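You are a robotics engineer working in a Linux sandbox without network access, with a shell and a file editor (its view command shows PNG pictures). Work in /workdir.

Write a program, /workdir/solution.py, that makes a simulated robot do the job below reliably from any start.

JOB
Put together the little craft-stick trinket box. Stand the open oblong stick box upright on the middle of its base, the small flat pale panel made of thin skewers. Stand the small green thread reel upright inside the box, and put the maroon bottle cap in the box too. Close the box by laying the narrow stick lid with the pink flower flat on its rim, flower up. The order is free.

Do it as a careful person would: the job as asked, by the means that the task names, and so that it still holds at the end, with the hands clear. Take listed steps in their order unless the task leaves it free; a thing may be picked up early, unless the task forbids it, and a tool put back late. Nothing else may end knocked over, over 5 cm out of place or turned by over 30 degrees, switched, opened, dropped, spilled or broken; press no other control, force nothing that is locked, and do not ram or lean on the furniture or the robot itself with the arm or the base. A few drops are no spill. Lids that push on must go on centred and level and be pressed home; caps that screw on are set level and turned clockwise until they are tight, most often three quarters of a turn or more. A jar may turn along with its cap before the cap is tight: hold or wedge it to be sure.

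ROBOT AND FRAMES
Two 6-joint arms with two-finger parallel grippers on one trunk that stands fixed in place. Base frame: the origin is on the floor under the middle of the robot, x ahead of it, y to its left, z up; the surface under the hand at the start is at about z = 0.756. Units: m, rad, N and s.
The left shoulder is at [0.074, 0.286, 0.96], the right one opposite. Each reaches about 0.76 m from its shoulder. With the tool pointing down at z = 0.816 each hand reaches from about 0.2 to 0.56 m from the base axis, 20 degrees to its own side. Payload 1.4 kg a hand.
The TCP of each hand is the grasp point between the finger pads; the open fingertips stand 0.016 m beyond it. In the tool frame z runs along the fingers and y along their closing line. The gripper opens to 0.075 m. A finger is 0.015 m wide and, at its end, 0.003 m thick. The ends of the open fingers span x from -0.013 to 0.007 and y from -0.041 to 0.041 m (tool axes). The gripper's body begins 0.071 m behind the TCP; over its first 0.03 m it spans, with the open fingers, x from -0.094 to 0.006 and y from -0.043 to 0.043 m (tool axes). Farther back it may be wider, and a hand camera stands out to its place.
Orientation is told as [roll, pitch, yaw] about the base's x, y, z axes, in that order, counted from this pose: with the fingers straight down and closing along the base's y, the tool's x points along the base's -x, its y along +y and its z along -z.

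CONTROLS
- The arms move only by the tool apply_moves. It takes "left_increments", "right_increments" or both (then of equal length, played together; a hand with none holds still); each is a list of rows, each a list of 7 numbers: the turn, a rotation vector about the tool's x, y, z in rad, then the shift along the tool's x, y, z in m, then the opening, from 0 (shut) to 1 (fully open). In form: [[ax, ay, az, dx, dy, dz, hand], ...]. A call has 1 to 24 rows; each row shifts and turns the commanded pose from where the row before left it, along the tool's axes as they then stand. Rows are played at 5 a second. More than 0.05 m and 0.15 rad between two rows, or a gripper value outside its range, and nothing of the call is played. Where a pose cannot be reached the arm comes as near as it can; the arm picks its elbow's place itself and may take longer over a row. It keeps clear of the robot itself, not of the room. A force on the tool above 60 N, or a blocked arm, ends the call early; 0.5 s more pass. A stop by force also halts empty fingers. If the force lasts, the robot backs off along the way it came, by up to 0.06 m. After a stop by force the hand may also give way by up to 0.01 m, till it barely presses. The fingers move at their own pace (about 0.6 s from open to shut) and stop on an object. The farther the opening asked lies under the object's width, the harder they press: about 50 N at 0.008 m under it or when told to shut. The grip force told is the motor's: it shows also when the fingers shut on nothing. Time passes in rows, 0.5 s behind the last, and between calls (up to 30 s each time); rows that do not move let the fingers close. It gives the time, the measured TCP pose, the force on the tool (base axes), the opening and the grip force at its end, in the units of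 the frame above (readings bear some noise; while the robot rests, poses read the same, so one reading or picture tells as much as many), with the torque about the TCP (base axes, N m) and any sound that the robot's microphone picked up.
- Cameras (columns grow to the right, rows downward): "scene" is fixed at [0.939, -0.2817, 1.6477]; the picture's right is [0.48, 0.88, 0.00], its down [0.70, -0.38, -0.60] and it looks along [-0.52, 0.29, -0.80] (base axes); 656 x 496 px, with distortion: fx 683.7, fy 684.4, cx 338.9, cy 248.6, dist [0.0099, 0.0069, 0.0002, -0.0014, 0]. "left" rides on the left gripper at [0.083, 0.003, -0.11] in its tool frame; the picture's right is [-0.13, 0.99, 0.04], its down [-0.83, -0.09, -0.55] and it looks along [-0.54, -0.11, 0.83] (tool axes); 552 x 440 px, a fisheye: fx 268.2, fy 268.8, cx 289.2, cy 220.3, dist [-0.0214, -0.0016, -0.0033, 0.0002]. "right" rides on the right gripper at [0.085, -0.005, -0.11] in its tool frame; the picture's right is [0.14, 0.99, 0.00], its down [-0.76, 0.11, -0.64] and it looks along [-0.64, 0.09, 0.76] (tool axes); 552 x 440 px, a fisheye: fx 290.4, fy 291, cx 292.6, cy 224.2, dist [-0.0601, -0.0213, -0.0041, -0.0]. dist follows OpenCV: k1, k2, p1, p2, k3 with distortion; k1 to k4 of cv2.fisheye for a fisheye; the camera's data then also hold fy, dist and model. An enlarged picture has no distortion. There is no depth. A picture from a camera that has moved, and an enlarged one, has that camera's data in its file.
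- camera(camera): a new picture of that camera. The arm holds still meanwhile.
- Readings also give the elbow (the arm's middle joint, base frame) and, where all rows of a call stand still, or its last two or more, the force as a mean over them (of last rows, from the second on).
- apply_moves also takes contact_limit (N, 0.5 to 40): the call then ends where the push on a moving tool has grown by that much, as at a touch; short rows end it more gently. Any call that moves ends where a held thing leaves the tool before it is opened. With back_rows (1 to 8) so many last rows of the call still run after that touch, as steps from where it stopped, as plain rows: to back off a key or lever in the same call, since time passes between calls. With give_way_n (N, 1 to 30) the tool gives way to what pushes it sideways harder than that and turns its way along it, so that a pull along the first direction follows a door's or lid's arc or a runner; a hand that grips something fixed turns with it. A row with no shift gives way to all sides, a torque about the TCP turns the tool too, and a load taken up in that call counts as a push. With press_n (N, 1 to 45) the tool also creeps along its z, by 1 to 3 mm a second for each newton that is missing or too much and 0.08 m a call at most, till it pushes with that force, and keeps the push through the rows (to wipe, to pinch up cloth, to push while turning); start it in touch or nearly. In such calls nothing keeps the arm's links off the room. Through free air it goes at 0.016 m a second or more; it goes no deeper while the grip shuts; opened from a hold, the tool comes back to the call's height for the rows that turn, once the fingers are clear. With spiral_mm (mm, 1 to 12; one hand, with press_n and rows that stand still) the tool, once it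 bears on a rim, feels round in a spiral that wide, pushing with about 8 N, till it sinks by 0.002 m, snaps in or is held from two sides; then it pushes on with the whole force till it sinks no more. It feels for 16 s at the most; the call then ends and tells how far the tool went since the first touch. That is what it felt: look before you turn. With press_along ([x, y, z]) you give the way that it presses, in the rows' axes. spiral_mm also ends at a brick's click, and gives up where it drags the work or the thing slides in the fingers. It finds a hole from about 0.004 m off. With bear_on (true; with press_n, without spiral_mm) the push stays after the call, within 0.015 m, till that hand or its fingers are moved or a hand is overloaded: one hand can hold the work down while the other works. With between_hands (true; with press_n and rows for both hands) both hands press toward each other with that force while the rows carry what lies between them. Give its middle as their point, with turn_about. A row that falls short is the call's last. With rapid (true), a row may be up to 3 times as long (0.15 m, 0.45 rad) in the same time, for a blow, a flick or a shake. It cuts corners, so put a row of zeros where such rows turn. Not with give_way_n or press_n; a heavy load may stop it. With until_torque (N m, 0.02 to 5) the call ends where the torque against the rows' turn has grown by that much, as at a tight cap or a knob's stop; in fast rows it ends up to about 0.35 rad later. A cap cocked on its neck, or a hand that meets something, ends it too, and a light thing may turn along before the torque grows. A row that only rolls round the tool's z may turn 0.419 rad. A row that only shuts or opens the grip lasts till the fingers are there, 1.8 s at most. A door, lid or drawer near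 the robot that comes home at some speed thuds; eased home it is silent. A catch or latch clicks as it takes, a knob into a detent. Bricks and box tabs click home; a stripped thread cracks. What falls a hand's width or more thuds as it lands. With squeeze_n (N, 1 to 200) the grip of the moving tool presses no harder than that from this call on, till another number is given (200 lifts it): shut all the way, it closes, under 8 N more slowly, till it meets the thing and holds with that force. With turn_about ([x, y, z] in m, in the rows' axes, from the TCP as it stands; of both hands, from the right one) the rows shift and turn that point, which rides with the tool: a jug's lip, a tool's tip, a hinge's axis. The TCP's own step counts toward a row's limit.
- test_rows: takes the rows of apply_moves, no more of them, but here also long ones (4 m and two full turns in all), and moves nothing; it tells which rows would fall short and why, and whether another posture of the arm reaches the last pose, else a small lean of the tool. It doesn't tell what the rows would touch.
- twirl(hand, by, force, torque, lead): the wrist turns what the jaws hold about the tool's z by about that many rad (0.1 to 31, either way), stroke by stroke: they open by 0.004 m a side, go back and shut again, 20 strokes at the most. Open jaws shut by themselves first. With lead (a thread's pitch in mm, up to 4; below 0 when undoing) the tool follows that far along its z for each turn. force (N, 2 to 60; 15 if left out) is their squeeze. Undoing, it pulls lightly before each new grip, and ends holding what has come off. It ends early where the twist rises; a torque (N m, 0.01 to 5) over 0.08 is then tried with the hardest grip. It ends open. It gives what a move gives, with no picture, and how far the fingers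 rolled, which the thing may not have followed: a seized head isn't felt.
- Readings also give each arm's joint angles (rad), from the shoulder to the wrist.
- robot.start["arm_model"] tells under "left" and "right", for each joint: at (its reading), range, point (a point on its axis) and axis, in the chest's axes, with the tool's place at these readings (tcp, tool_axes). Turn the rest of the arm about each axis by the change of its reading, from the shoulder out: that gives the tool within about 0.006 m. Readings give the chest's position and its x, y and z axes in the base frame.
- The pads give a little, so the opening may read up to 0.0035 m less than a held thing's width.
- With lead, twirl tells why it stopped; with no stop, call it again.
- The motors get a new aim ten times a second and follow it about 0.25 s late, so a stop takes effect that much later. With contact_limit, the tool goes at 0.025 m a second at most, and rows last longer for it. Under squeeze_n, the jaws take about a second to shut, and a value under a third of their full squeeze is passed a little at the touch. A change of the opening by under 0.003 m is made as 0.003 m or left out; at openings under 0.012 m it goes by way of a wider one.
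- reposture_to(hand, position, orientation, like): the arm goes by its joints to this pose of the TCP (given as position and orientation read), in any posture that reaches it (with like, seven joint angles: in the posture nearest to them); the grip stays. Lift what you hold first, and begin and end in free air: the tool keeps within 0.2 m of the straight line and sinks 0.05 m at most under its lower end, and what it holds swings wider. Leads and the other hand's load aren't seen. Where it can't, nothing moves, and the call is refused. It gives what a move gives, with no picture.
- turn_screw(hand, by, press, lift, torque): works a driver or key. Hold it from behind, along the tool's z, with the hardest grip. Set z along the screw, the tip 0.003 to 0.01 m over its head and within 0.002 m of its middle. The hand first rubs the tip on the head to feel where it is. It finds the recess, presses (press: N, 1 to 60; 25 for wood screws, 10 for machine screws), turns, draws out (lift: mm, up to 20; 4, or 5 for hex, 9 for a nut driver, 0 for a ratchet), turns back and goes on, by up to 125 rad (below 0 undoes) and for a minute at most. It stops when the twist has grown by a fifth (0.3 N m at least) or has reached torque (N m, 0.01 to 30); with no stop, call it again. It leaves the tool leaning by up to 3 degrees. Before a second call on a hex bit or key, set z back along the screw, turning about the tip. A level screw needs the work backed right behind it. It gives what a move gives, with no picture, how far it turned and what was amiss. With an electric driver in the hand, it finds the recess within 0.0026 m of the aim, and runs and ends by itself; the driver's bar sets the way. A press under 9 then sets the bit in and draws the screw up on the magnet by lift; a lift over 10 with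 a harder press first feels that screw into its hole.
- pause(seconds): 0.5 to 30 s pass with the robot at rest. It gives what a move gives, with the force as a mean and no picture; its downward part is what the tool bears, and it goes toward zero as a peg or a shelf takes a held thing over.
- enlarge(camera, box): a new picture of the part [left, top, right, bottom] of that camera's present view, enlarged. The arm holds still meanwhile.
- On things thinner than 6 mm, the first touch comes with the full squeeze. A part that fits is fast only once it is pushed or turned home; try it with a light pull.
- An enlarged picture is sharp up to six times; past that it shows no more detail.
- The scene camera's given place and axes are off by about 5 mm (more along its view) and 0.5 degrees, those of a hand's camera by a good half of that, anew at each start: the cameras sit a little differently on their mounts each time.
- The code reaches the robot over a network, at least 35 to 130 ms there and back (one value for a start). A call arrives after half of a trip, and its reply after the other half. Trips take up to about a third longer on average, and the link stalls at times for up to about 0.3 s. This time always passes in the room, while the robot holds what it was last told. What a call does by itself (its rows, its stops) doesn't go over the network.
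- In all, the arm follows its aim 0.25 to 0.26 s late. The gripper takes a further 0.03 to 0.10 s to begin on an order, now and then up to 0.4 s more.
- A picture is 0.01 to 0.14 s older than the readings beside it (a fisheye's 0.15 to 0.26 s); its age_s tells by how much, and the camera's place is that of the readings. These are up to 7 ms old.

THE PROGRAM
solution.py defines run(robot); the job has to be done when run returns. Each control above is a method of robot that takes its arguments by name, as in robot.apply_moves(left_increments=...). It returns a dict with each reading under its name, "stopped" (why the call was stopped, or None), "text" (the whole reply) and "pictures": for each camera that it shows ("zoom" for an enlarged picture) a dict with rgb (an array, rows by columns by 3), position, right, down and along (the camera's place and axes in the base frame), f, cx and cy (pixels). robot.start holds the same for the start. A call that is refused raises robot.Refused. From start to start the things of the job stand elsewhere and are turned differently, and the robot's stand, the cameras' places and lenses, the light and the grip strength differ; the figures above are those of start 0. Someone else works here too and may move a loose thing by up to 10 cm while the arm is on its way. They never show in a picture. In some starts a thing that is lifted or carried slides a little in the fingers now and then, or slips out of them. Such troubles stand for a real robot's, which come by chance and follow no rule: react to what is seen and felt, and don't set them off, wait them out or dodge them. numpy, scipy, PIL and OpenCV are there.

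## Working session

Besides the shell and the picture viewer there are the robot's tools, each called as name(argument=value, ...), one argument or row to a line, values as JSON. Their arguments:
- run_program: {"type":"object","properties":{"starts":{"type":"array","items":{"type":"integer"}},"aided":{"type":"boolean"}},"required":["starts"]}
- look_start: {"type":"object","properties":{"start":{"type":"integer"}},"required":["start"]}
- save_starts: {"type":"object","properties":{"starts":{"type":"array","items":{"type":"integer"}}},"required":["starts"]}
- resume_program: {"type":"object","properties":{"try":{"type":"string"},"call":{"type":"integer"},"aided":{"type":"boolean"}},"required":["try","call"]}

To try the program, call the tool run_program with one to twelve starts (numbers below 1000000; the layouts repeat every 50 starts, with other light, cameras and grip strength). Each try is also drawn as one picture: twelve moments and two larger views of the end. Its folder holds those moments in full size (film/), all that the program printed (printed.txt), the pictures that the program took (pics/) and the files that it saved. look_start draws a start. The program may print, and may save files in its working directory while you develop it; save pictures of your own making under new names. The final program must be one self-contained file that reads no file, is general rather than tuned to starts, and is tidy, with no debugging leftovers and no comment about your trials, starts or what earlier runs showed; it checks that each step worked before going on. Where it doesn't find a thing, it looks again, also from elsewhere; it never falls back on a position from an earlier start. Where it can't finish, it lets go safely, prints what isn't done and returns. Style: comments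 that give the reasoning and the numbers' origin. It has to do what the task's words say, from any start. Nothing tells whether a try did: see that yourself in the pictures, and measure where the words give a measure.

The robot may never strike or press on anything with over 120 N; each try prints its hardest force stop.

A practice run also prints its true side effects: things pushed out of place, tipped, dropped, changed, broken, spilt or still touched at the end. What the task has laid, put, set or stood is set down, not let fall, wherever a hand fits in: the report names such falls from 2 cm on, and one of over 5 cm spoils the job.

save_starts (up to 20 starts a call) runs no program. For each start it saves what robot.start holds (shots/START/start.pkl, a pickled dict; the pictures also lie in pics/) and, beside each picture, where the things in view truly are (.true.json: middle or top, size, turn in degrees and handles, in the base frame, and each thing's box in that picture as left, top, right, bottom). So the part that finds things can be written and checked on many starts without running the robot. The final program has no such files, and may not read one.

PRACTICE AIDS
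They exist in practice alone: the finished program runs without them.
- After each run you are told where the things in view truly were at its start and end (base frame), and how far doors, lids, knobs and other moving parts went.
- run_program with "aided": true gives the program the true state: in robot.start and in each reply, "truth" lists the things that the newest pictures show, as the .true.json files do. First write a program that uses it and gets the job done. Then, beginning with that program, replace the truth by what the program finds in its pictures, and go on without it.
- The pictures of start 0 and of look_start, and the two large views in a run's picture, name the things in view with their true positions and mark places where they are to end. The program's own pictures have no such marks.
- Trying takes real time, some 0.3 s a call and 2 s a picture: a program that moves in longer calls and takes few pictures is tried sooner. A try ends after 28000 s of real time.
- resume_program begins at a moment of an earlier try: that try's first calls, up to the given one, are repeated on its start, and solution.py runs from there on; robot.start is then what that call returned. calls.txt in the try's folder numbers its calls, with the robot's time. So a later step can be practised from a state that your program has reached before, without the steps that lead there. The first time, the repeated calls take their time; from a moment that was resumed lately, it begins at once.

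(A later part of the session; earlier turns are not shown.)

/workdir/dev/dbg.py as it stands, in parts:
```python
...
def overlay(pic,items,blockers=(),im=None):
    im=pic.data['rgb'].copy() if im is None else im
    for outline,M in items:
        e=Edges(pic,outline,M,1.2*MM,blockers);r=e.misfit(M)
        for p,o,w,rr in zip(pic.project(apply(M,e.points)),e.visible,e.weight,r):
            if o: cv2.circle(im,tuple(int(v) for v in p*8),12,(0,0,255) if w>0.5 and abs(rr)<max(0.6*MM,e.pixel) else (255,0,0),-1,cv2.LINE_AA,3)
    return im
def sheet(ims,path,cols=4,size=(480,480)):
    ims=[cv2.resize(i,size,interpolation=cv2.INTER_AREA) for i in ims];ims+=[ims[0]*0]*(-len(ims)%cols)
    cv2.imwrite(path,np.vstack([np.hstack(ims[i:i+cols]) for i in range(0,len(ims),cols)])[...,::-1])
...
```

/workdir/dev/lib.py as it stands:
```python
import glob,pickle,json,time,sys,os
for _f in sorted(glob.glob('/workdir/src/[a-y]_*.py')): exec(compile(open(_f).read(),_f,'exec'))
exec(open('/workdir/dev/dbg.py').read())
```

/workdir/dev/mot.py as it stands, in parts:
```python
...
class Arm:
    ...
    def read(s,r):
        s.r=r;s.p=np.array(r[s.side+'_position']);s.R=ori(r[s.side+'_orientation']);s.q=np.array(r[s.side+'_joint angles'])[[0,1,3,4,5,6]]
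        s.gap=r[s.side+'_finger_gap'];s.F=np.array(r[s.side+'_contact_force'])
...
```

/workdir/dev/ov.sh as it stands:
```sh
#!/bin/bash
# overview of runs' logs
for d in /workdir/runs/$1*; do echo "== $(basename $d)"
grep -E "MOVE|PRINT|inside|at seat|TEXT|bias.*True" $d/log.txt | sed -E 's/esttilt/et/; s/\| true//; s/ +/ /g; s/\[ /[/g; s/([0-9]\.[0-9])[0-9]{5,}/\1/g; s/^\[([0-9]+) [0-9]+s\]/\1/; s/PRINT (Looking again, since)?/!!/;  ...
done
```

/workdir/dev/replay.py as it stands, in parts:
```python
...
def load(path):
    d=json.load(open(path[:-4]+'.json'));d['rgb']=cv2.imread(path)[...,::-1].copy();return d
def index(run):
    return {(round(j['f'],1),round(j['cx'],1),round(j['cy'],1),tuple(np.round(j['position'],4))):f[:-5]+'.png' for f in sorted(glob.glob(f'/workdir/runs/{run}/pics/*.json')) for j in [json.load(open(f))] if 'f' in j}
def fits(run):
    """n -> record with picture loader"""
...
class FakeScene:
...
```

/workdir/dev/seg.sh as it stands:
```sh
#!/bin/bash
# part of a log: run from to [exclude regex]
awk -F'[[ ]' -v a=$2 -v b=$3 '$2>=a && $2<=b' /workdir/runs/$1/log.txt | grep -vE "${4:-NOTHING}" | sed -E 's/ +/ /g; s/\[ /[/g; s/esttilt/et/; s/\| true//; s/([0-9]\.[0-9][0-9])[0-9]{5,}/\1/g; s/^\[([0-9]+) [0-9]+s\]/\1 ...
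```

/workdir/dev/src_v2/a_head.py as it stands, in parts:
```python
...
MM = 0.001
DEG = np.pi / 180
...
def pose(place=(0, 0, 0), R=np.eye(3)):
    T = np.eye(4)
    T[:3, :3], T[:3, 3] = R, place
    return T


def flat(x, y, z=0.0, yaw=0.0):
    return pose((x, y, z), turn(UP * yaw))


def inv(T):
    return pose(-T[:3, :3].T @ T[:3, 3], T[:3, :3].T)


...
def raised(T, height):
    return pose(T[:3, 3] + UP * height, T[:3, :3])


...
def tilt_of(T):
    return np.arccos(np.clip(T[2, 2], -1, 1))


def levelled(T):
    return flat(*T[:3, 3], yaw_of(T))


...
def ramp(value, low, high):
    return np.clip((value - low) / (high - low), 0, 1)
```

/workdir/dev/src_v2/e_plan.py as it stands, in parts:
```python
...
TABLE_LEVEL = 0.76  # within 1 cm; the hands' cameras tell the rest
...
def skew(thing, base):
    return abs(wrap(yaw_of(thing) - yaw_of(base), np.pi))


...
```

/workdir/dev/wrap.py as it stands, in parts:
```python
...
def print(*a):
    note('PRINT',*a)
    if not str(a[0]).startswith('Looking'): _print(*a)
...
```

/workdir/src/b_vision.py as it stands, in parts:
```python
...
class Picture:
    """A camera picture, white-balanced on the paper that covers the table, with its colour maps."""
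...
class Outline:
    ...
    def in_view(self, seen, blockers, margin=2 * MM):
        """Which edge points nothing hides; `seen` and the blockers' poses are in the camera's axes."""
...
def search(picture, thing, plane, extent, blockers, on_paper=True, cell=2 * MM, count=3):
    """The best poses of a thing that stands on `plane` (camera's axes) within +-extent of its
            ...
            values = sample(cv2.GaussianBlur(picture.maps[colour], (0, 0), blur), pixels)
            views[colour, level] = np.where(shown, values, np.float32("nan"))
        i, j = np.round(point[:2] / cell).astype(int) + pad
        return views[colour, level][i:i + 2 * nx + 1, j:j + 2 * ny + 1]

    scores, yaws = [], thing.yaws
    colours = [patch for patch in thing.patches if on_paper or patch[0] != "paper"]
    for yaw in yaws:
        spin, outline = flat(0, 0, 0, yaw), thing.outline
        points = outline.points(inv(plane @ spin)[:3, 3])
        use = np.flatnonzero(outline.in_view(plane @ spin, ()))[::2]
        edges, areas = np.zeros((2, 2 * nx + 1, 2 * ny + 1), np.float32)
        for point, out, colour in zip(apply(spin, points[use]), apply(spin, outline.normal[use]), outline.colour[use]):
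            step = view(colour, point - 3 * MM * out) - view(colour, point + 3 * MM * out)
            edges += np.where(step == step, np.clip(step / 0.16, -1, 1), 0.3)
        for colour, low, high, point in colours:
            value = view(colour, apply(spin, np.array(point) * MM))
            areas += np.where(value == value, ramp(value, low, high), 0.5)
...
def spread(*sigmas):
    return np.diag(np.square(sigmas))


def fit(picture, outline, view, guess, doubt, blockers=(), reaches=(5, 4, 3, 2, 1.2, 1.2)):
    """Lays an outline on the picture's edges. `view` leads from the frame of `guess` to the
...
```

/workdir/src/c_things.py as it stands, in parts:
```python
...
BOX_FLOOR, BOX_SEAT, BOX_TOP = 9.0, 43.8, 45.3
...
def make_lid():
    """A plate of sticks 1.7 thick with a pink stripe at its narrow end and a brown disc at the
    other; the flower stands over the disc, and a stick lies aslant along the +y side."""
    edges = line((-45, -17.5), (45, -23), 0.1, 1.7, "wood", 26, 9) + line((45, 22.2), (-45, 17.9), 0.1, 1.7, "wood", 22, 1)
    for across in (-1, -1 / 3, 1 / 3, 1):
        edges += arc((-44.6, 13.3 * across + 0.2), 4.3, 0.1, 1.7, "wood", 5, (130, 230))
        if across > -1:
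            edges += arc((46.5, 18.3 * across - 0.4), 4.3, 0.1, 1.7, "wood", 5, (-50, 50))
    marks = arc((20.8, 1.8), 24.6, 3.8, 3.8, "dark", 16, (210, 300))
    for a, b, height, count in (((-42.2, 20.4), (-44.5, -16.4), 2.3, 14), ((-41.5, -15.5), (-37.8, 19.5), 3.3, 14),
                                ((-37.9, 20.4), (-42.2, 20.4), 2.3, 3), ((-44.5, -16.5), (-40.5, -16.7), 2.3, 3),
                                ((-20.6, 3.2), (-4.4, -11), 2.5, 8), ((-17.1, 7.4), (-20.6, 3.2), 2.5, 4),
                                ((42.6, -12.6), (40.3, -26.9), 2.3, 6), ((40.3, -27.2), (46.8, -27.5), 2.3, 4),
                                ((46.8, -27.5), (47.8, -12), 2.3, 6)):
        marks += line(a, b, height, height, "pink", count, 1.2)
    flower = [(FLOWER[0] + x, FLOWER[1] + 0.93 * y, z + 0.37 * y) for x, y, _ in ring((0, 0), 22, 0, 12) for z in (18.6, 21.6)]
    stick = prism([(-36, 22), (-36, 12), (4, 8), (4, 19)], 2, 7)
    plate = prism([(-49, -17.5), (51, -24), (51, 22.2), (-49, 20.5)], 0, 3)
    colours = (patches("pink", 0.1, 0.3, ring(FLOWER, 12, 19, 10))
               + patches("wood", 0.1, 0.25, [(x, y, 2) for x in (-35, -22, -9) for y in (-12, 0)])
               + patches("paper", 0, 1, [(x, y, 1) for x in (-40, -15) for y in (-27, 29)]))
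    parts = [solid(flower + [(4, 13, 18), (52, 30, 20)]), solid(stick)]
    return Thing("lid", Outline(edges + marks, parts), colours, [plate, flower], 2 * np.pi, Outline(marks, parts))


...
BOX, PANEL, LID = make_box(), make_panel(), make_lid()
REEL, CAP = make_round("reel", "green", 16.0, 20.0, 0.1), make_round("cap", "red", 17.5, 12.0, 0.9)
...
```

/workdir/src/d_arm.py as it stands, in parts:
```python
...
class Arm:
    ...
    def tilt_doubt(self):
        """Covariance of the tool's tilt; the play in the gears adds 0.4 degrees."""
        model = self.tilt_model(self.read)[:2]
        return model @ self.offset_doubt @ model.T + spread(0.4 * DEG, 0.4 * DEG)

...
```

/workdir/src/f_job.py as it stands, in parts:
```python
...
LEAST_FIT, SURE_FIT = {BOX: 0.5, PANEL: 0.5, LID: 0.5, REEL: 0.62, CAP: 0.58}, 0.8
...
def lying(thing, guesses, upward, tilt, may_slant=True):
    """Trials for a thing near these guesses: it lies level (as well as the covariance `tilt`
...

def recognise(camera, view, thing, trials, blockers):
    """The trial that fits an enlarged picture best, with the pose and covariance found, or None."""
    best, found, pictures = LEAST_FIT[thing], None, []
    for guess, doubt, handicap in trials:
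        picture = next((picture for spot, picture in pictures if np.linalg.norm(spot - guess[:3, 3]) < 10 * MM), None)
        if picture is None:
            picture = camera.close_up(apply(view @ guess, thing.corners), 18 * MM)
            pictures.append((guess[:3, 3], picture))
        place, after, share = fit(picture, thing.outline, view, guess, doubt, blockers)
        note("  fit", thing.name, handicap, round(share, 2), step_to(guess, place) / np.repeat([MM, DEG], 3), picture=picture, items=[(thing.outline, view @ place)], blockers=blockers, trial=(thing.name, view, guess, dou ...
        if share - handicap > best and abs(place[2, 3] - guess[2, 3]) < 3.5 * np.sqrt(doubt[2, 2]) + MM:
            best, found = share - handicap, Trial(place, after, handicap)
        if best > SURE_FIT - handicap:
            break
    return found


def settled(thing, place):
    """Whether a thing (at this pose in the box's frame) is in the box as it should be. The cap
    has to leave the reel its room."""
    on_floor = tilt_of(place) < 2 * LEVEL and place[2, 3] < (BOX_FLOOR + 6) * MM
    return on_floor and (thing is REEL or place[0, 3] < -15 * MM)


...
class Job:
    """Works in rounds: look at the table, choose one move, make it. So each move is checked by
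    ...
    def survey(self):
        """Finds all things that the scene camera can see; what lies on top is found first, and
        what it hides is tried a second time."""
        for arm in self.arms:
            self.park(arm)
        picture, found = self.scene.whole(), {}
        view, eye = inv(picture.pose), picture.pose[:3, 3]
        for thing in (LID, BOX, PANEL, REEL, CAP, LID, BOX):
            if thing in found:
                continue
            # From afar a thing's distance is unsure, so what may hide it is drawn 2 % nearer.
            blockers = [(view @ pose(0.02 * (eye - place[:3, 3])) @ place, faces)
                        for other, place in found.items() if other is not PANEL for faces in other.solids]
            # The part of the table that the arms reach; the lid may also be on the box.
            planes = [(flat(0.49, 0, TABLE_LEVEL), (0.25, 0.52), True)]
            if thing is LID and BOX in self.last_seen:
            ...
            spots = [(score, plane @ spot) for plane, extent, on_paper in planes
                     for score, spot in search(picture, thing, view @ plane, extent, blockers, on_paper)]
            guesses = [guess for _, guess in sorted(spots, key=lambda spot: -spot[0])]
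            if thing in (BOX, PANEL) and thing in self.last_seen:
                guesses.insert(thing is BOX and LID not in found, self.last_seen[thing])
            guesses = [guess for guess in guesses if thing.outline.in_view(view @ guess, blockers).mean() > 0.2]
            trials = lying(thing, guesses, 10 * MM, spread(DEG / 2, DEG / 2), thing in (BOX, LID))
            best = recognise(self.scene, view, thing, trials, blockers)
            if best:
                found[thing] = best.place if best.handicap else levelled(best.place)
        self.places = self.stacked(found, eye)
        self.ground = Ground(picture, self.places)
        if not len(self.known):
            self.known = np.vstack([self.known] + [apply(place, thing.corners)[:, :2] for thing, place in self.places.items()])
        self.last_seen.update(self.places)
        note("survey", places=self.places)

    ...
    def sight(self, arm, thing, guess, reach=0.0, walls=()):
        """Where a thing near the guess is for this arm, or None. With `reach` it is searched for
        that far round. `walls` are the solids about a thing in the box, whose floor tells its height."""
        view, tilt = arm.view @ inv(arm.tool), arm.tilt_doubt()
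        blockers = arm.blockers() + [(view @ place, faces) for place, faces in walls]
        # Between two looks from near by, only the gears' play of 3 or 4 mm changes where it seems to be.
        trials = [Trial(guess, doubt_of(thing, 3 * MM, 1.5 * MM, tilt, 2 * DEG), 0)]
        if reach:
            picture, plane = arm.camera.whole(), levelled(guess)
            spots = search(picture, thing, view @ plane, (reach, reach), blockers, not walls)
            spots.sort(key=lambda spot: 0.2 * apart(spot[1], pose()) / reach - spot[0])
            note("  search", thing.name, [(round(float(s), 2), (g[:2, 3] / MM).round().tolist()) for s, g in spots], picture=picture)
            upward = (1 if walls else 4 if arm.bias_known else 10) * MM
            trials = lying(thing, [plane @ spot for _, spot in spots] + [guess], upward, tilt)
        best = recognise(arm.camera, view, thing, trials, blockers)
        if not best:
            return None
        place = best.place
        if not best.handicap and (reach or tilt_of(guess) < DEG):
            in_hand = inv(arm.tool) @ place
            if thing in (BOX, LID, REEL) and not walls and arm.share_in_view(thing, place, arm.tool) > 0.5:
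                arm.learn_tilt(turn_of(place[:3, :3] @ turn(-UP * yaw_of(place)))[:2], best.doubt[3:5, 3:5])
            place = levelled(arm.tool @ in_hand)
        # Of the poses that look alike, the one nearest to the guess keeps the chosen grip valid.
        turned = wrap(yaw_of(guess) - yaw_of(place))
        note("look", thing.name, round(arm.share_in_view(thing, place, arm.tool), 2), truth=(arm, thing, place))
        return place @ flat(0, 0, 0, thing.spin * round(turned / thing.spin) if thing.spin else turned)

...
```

View /workdir/dev/a.png

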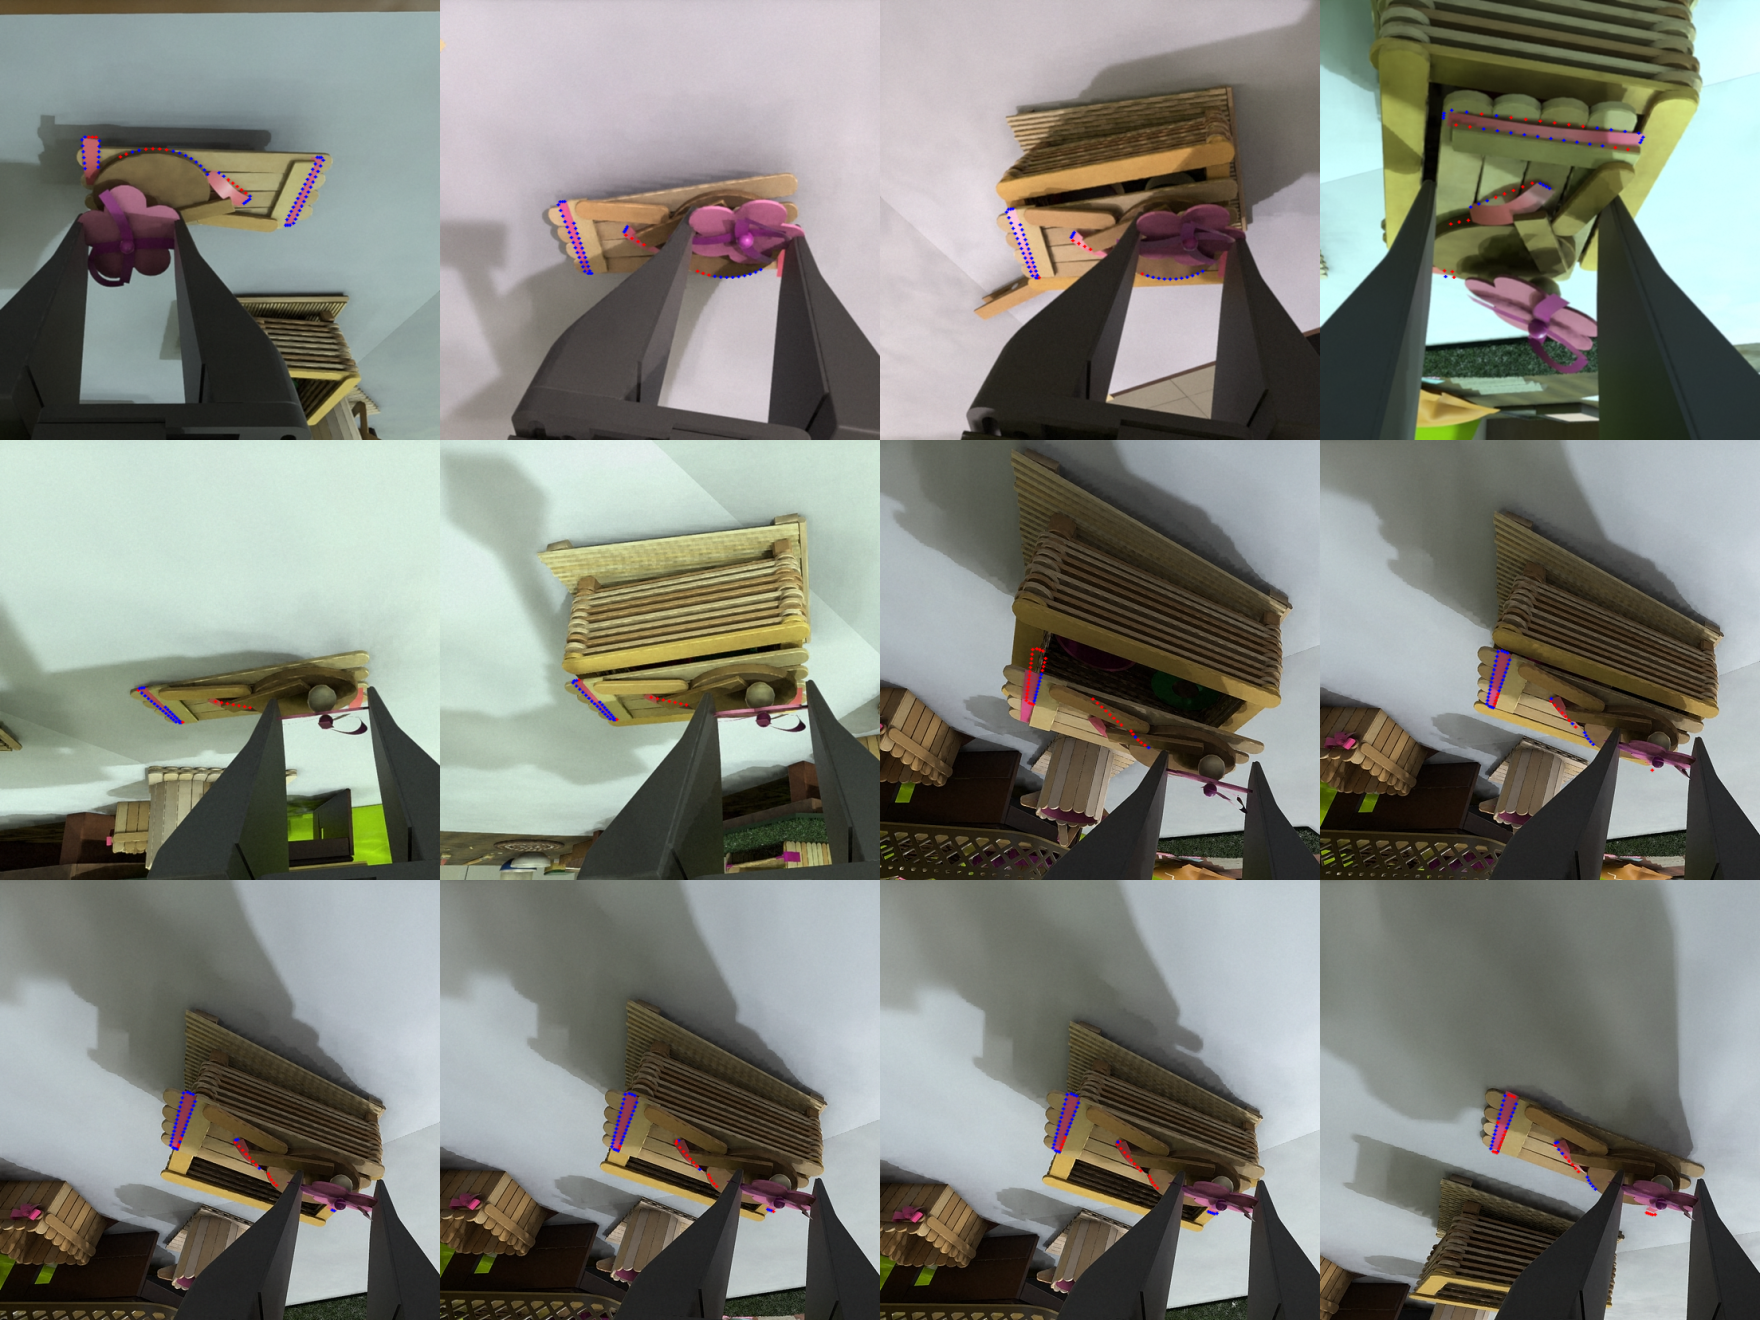

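```bash
cd /workdir && python - <<'E'
def sub(p,*pairs):
    s=open(p).read()
    for a,b in pairs:
        assert s.count(a)==1,(p,a,s.count(a))
        s=s.replace(a,b)
    open(p,'w').write(s)
open('dev/sub.py','w').write('''def sub(p,*pairs):
    p='/workdir/src/'+p+'.py';s=open(p).read()
    for a,b in pairs:
        assert s.count(a)==1,(p,a,s.count(a))
        s=s.replace(a,b)
    open(p,'w').write(s)
def between(p,a,b,new):
    p='/workdir/src/'+p+'.py';s=open(p).read();assert s.count(a)==1,a;i=s.index(a);j=s.index(b,i) if b else len(s)
    open(p,'w').write(s[:i]+new+s[j:])
''')
E
python - <<'E'
exec(open('/workdir/dev/sub.py').read())
sub('c_things',("((-20.6, 3.2), (-4.4, -11), 2.5, 8), ((-17.1","((-17.1"))
sub('b_vision',("spin, outline = flat(0, 0, 0, yaw), thing.outline\n","spin, outline = flat(0, 0, 0, yaw), thing.outline if on_paper else thing.marks\n"))
sub('f_job',("def recognise(camera, view, thing, trials, blockers):","def recognise(camera, view, thing, trials, blockers, on_paper):"),
("    best, found, pictures = LEAST_FIT[thing], None, []\n","    best, found, pictures, outline = LEAST_FIT[thing], None, [], thing.outline if on_paper else thing.marks\n"),
("fit(picture, thing.outline, view, guess, doubt, blockers)","fit(picture, outline, view, guess, doubt, blockers)"),
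("items=[(thing.outline, view @ place)]","items=[(outline, view @ place)]"),
("def settled(thing, place):",'''def is_low(place):
    """Whether a thing is on the table rather than on the box."""
    return place[2, 3] < TABLE_LEVEL + 28 * MM


def settled(thing, place):'''))
between('f_job','        for thing in (LID, BOX, PANEL, REEL, CAP, LID, BOX):','            if best:\n','''        # The part of the table that the arms reach; a lid that has been lifted may also be on the box.
        searches = [(thing, flat(0.49, 0, TABLE_LEVEL), (0.25, 0.52)) for thing in (LID, BOX, PANEL, REEL, CAP, LID, BOX)]
        if LID in self.last_seen and not is_low(self.last_seen[LID]):
            searches.insert(0, (LID, raised(levelled(self.last_seen[BOX]), BOX_SEAT * MM), (0.11, 0.11)))
        for thing, plane, extent in searches:
            if thing in found:
                continue
            # From afar a thing's distance is unsure, so what may hide it is drawn 2 % nearer.
            blockers = [(view @ pose(0.02 * (eye - place[:3, 3])) @ place, faces)
                        for other, place in found.items() if other is not PANEL for faces in other.solids]
            guesses = [plane @ spot for _, spot in search(picture, thing, view @ plane, extent, blockers, is_low(plane))]
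            if thing in self.last_seen and thing.spin and is_low(self.last_seen[thing]) == is_low(plane):
                guesses.insert(0, self.last_seen[thing])
            guesses = [guess for guess in guesses if thing.outline.in_view(view @ guess, blockers).mean() > 0.2]
            trials = lying(thing, guesses, 10 * MM, spread(DEG / 2, DEG / 2), thing in (BOX, LID))
            best = recognise(self.scene, view, thing, trials, blockers, is_low(plane))
''')
sub('f_job',("        view, tilt = arm.view @ inv(arm.tool), arm.tilt_doubt()\n","        view, tilt, on_paper = arm.view @ inv(arm.tool), arm.tilt_doubt(), is_low(pose(-arm.bias) @ guess) and not walls\n"),
("(reach, reach), blockers, not walls)","(reach, reach), blockers, on_paper)"),
("best = recognise(arm.camera, view, thing, trials, blockers)","best = recognise(arm.camera, view, thing, trials, blockers, on_paper)"))
E
cat > dev/t13.py <<'E'
exec(open('/workdir/dev/replay.py').read())
ims=[]
def note(*a,picture=None,items=(),blockers=(),**k):
    if picture is not None and a[1] in('lid','box','panel'):
        print(*a)
        if a[3]>0.5: ims.append(overlay(picture,items,blockers))
for run,before,after in (('020_start8',281,375),('020_start3',-3,-2),('020_start7',-2,-1),('020_start0',-3,-2)):
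    ns=sorted(int(os.path.basename(f).split('_')[0]) for f in glob.glob(f'/workdir/runs/{run}/pics/*_scene.png'))
    if before<0: before,after=ns[before],ns[after]
    job=Job.__new__(Job);job.arms=[];job.last_seen={};job.known=np.zeros((0,2));n0=note;note=lambda *a,**k:0
    job.scene=FakeScene(run,before);job.survey();note=n0;print(run,before,after)
    job.last_seen[LID]=raised(job.last_seen[LID],0.06)
    job.scene=FakeScene(run,after);job.survey();P=job.places
    print([t.name for t in P],(inv(P[BOX])@P[LID])[:3,3]/MM,skew(P[LID],P[BOX])/DEG,tilt_of(P[LID])/DEG)
sheet(ims[:12],'/workdir/dev/a.png',size=(440,440))
E
python dev/t13.py
```

```text
020_start8 281 375
  fit lid 0 0.0 [0. 0. 0. 0. 0. 0.]
  fit lid 0 0.88 [ 3.6 -3.9  7.4  0.1  0.1  2.7]
  fit box 0 0.74 [ 0.7 -1.2  1.7 -0.3 -0.   0. ]
  fit box 0 0.45 [ 2.3  0.4 -1.6 -0.   0.  -4.8]
  fit box 0 0.69 [-0.1 -2.8  3.  -0.  -0.1  5.4]
  fit box 0 0.41 [ 0.5 -0.8 -2.  -0.   0.1  0.9]
  fit box 0 0.16 [-0.3 -2.2  0.1  0.  -0.   0.7]
  fit box 0 0.16 [-0.4  0.1  0.4 -0.   0.  -1.5]
  fit box 0 0.04 [-0.8 -1.   0.4  0.  -0.   0.1]
  fit box 0 0.04 [ 1.5 -2.3 -0.6  0.   0.  -0.5]
  fit box 0.15 0.73 [ 1.4 -2.3  3.1 -0.7 -0.  -0. ]
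  fit panel 0 0.84 [-1.   1.2 -2.1  0.   0.1  0. ]
['panel', 'box', 'lid'] [ 0.2  1.1 43.8] 1.3664896957413253 0.0
020_start3 417 532
  fit lid 0 0.0 [0. 0. 0. 0. 0. 0.]
  fit lid 0 0.87 [ 3.4 -3.8  4.5 -0.1  0.  -1.3]
  fit box 0 0.76 [ 1.2 -0.4  1.4 -0.1  0.  -0.1]
  fit box 0 0.54 [-4.1  0.  -4.6 -0.   0.1  6.1]
  fit box 0 0.56 [-2.   2.4 -1.2 -0.  -0.  -0.4]
  fit box 0 0.79 [ 3.5  1.7  5.7 -0.1  0.2 -6.4]
  fit box 0 0.25 [-4.6  5.9 -8.6 -0.   0.   1.2]
  fit box 0 0.26 [-0.6 -3.5  0.6  0.  -0.   7.8]
  fit box 0 0.32 [-10.5   1.9 -14.4  -0.2  -0.5  -3.1]
  fit box 0 0.13 [-0.7 -3.5 -1.4 -0.  -0.  -1.6]
  fit box 0.15 0.79 [-0.2  0.6 -0.3 -0.4  0.3  0.1]
  fit panel 0 0.64 [ 6.6 -4.7  8.3  0.  -0.  -0.1]
  fit panel 0 0.62 [ 7.4 -2.3  8.8  0.1 -0.   1.1]
  fit panel 0 0.29 [ 1.1  1.3 -2.9  0.   0.1 -0.5]
  fit panel 0 0.2 [-1.8 -1.2 -0.3 -0.  -0.  -3.7]
['panel', 'box', 'lid'] [-0.2 -3.4 43.8] 1.2228637526631494 0.0
020_start7 810 909
  fit lid 0 0.0 [0. 0. 0. 0. 0. 0.]
  fit lid 0 0.74 [ 2.3 -2.2  2.1  0.  -0.   0.1]
  fit lid 0 0.24 [-2.2 -0.8 -3.  -0.1 -0.  -2.2]
  fit lid 0 0.17 [-0.2  0.1  0.6  0.   0.  -1.2]
  fit lid 0.15 0.0 [0. 0. 0. 0. 0. 0.]
  fit box 0 0.83 [-3.2  4.2 -4.8 -0.3 -0.2  0.2]
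  fit panel 0 0.79 [-0.8  1.5 -1.7  0.1 -0.  -0.1]
  fit panel 0 0.46 [ 1.1 -4.1  4.9 -0.  -0.1  4.3]
  fit panel 0 0.79 [-0.6  4.6 -1.5  0.1 -0.  -2.7]
  fit panel 0 0.26 [-0.4 -3.3  0.9  0.2 -0.  -0.7]
['panel', 'box', 'lid'] [ 1.1 -1.4 43.8] 0.024237483832883013 0.0
020_start0 701 848
  fit lid 0 0.0 [0. 0. 0. 0. 0. 0.]
  fit lid 0 0.84 [-4.6  2.1 -9.1 -0.2  0.   0.1]
  fit box 0 0.97 [-4.1  3.1 -9.6 -0.  -0.1 -0.4]
  fit panel 0 0.96 [-0.8  0.7 -2.   0.   0.   0. ]
['panel', 'box', 'lid'] [-6.7 -3.2 43.8] 0.4102895388573069 0.0
```

View /workdir/dev/a.png

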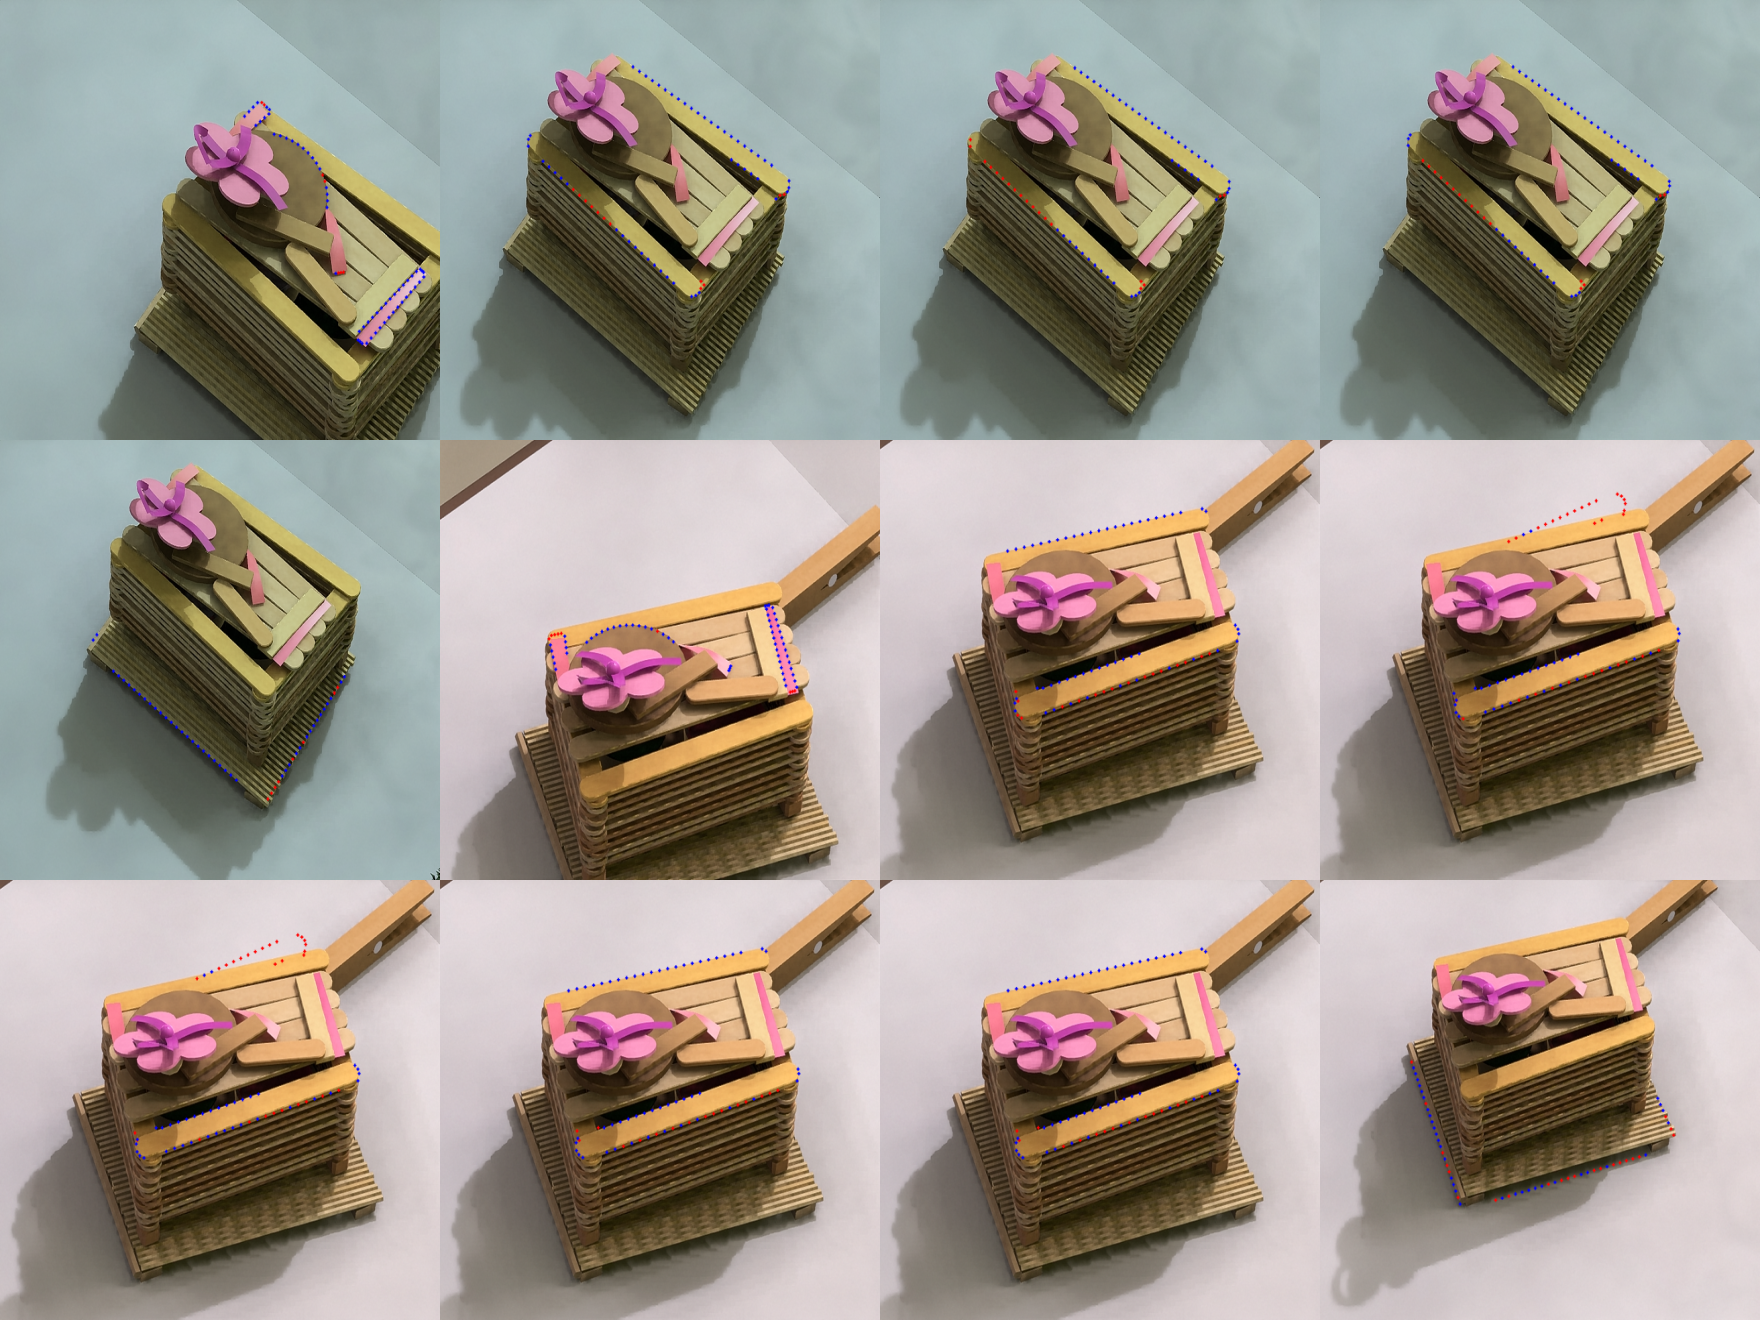

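```bash
cd /workdir && dev/ov.sh 020_start7 140; grep -E "survey (box|panel)" runs/020_start7/log.txt | sed -E 's/ +/ /g' | cut -c1-110
```

```text
== 020_start7
10 MOVE box to [46. -14.] right lean 0 c 14.8 [2. 0. 44.]
14 bias right [-4. 4. -7.7] shift [-50.7 18.5 -7.7] True
14 !! the box is not where it was.
27 MOVE box to [46. -14.] right lean 10 c 14.3 [-0.8 0. 45. ]
66 seat 0.1 -0.5 0.9 [457.8 -137.9 751. ] yaw 106 tilt 0 err [-1.8 -1.9 0.4] et 0.2
87 MOVE cap to box left lean 40 c 4.3 [-8.8 16.5 22.3]
178 seat -0.8 -0.6 -0.3 [467. -167. 760.] yaw -74 tilt 1 err [-6.6 -7.7 9.6] et 1.4
206 inside cap [-19.3 -1.1 11.1] 0 true [-20. -0.7 9. ]
206 MOVE reel to box left lean 30 c 4.9 [-6.3 0. 30.4]
277 seat -0.1 1. 0.6 [454. -126. 762.] yaw -102 tilt 0 err [0.5 -4.8 8.7] et 0.4
309 inside reel [20.8 0.5 8.4] 0 true [18.1 1.2 9. ]
314 inside cap [-19.5 -0.1 10.6] 2 true [-22.3 -0.4 9. ]
314 MOVE box to panel right lean 30 c 2.8 [-6.3 0. 45.4]
356 seat 0.2 -0.3 -0. [515.7 -9.5 758. ] yaw 46 tilt 1 err [-4.2 0.4 3.7] et 0.2
386 inside reel [18.6 -0.2 8.7] 0 true [16.9 0.5 9. ]
391 inside cap [-19.9 -1.6 13.2] 0 true [-21.4 -1.6 9. ]
391 MOVE lid to box right lean 30 c 4.4 [-10.3 0. 17.4]
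451 seat -0.3 0.1 -2.7 [518.8 -12.6 803. ] yaw 48 tilt 0 err [-6.1 1.5 5.9] et 0.4
478 MOVE lid to [60. 14.] left lean 30 c 5.6 [30.4 15.9 25.4]
531 seat -1.8 1.9 2.3 [603.8 134.6 751. ] yaw 76 tilt 0 err [-6.4 -3.2 6.1] et 0.7
562 inside reel [18. 0.4 8.8] 0 true [16.2 1. 9. ]
567 inside cap [-20.4 -0.7 13.5] 0 true [-22.1 -0.5 9. ]
567 MOVE box to panel right lean 30 c 3.3 [-8.7 -27.6 50.4]
601 bias right [-2.2 -1.3 -5.8] shift [16.4 1.2 -1.4] True
615 seat -1.7 -0.9 -0.1 [517.7 -6.5 758. ] yaw 46 tilt 1 err [-3.4 -1.6 4.4] et 1.1
661 inside reel [18.1 0.7 8.8] 0 true [16.2 -0.1 9. ]
663 inside cap [-19. -1.6 10.8] 0 true [-20.7 -2.3 9. ]
663 MOVE box to panel right lean 30 c 3.3 [-8.7 -27.6 50.4]
686 TEXT clock: 580.6 []
687 !! the right arm stopped: stopped in row 9 (right hand): the held thing left the tool; the commanded pose is now the measured one.
709 MOVE box to panel right lean 30 c 2.8 [-6.3 0. 45.4]
756 seat 1.4 0.6 0.9 [511.7 -6.5 758. ] yaw 46 tilt 1 err [-4. -0.6 3.3] et 0.3
789 inside reel [14.6 -7.2 9. ] 0 true [13.2 -7.2 9. ]
794 inside cap [-20.5 -5.4 13.7] 0 true [-22.8 -5.8 9. ]
794 MOVE lid to box left lean 30 c 2.8 [30.4 15.9 25.4]
854 seat -0.9 0.4 -1.1 [515.8 -10.6 803. ] yaw 47 tilt 1 err [-6.2 -2. 5.4] et 1.1
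880 !!The trinket box is put together.
[10 7s] survey panel | true [513.5 -10.4 751. ] yaw -134 tilt 0 err [5.5 4.1 9. ] esttilt 0.0
[10 7s] survey box | true [ 496.9 -203.5 751. ] yaw -58 tilt 0 err [3.4 4.7 9. ] esttilt 0.0
[27 30s] survey panel | true [513.5 -10.4 751. ] yaw -134 tilt 0 err [5.5 4.1 9. ] esttilt 0.0
[27 30s] survey box | true [ 447.9 -185.5 751. ] yaw -57 tilt 0 err [3.4 5.3 9. ] esttilt 0.0
[87 91s] survey panel | true [513.5 -10.4 751. ] yaw -134 tilt 0 err [5.5 4. 9. ] esttilt 0.0
[87 91s] survey box | true [ 457.8 -137.9 751. ] yaw 106 tilt 0 err [5. 1.8 9. ] esttilt 0.0
[201 176s] survey panel | true [513.5 -10.4 751. ] yaw -134 tilt 0 err [5.5 4.1 9. ] esttilt 0.0
[201 176s] survey box | true [ 460.8 -147.9 751. ] yaw 106 tilt 0 err [4.5 2.4 9. ] esttilt 0.0
[303 263s] survey panel | true [513.5 -10.4 751. ] yaw -134 tilt 0 err [5.5 4.1 9. ] esttilt 0.0
[303 263s] survey box | true [ 460.7 -142.9 751. ] yaw 108 tilt 0 err [4.6 1.4 9. ] esttilt 0.0
[380 321s] survey panel | true [513.5 -10.4 751. ] yaw -134 tilt 0 err [5.6 3.8 9. ] esttilt 0.0
[380 321s] survey box | true [515.7 -9.5 758. ] yaw 46 tilt 0 err [3.8 1.8 9. ] esttilt 0.0
[478 396s] survey panel | true [513.5 -10.4 751. ] yaw -134 tilt 0 err [-12.9 1.4 9. ] esttilt 0.0
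[478 396s] survey box | true [517.7 -10.5 758. ] yaw 47 tilt 0 err [2.9 2.4 9. ] esttilt 0.0
[556 459s] survey panel | true [513.5 -10.4 751. ] yaw -134 tilt 0 err [-12.8 1.3 9. ] esttilt 0.0
[556 459s] survey box | true [517.7 -10.5 758. ] yaw 47 tilt 0 err [3.3 2.1 9. ] esttilt 0.0
[641 531s] survey panel | true [513.5 -10.4 751. ] yaw -134 tilt 0 err [-12.8 1.3 9. ] esttilt 0.0
[641 531s] survey box | true [518.7 -6.5 758. ] yaw 46 tilt 0 err [3.8 1.2 9. ] esttilt 0.0
[709 589s] survey panel | true [512.5 -8.4 751. ] yaw -134 tilt 0 err [3.4 5.8 9. ] esttilt 0.0
[709 589s] survey box | true [496.2 -29.6 751. ] yaw 22 tilt 7 err [ 3.8 2.5 16. ] esttilt 6.1
[783 645s] survey panel | true [510.4 -6.4 751. ] yaw -136 tilt 0 err [5.7 3.7 9. ] esttilt 0.0
[783 645s] survey box | true [511.7 -6.5 758. ] yaw 46 tilt 0 err [3.6 1.4 9. ] esttilt 0.0
[880 720s] survey panel | true [510.4 -6.4 751. ] yaw -136 tilt 0 err [5.8 3.7 9. ] esttilt 0.0
[880 720s] survey box | true [511.7 -6.5 758. ] yaw 46 tilt 0 err [3.3 1.6 9. ] esttilt 0.0
```

```bash
cd /workdir && dev/seg.sh 020_start7 360 380 miss 90 | grep "fit panel"; dev/seg.sh 020_start7 452 478 miss 90 | grep -E "fit panel";  dev/seg.sh 020_start7 535 556 miss 90 | grep -E "fit panel"
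```

```text
374 fit panel 0 0.86 [-1.9 3.1 -3.8 0.1 -0.1 0.7] #258
469 fit panel 0 0.63 [-1.7 2. -0.8 0.1 -0. -0.3] #352
470 fit panel 0 0.46 [1.2 -4.4 5.2 -0. -0.1 4.2] #353
471 fit panel 0 0.64 [0.7 0.9 0.2 -0. 0. 3.1] #354
472 fit panel 0 0.26 [-0.4 -2.9 0.6 0.2 -0. -0.7] #355
548 fit panel 0 0.59 [0.1 -0.1 -0.1 -0. 0. -0.3] #405
549 fit panel 0 0.45 [1. -3.2 4. -0. -0.1 4.4] #406
549 fit panel 0 0.59 [0.8 0.8 0.2 -0. 0. 2.8] #407
550 fit panel 0 0.34 [-1.2 -1.3 -0.9 0.1 0.1 3. ] #408
```

```bash
cd /workdir && python - <<'E'
import cv2,numpy as np
ims=[cv2.resize(cv2.imread(f'runs/020_start7/v{n:03d}.jpg'),(560,560)) for n in (258,352,354)]
cv2.imwrite('dev/a.png',np.hstack(ims))
E
```

```text
(no output)
```

View /workdir/dev/a.png

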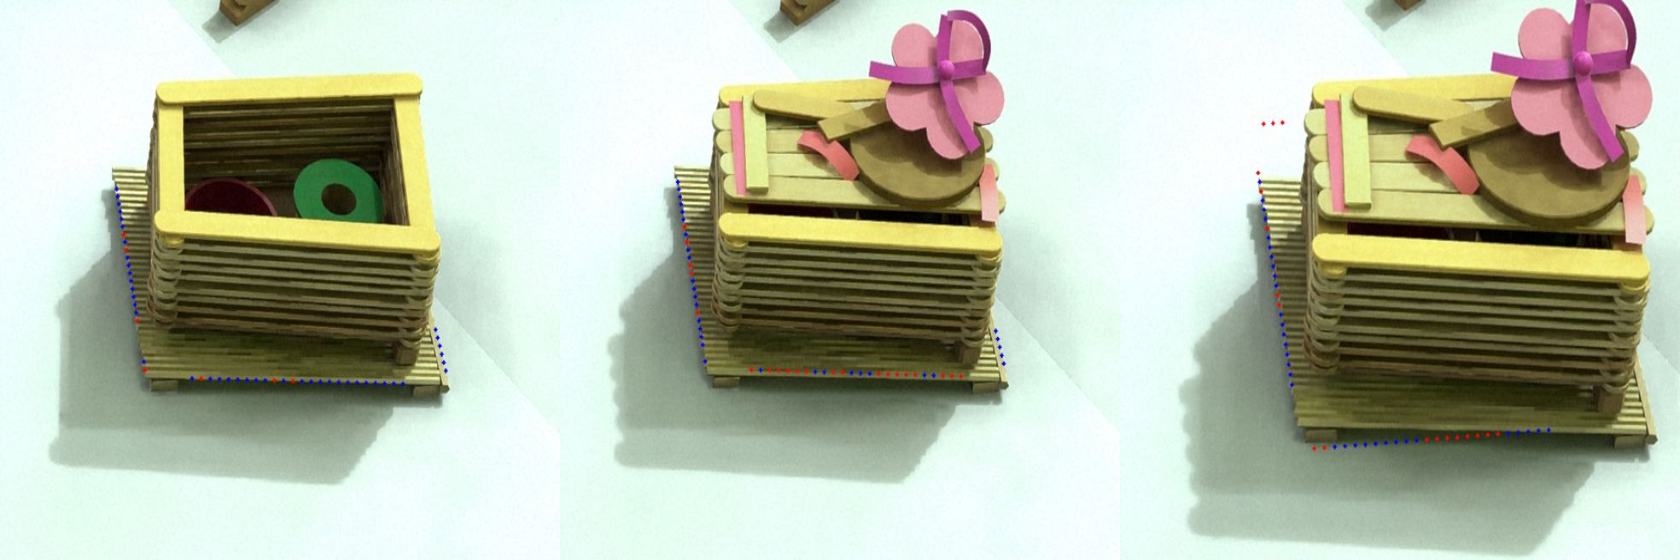

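```bash
cd /workdir && cat > dev/t14.py <<'E'
exec(open('/workdir/dev/replay.py').read())
ims=[]
for run,n in (('020_start7',352),('020_start8',251),('020_start0',None),('020_start3',None)):
    F=fits(run)
    if n is None: n=max(k for k,r in F.items() if r['trial'][0]=='panel' and r['args'][3]>0.6 and r['data']['cam']=='scene')
    pic=Picture(load(F[n]['path']));r,g,b=np.moveaxis(pic.rgb,2,0);l=pic.rgb.mean(2)
    def gray(m,lo,hi): return cv2.applyColorMap((ramp(m,lo,hi)*255).astype(np.uint8),cv2.COLORMAP_TURBO)[...,::-1]
    ims+=[pic.data['rgb'],gray(pic.maps['wood'],0,0.8),gray(pic.maps['wood']+0.4*(1-l),0,1.0)]
sheet(ims,'/workdir/dev/a.png',cols=6,size=(320,320))
E
python dev/t14.py
```

```text
(no output)
```

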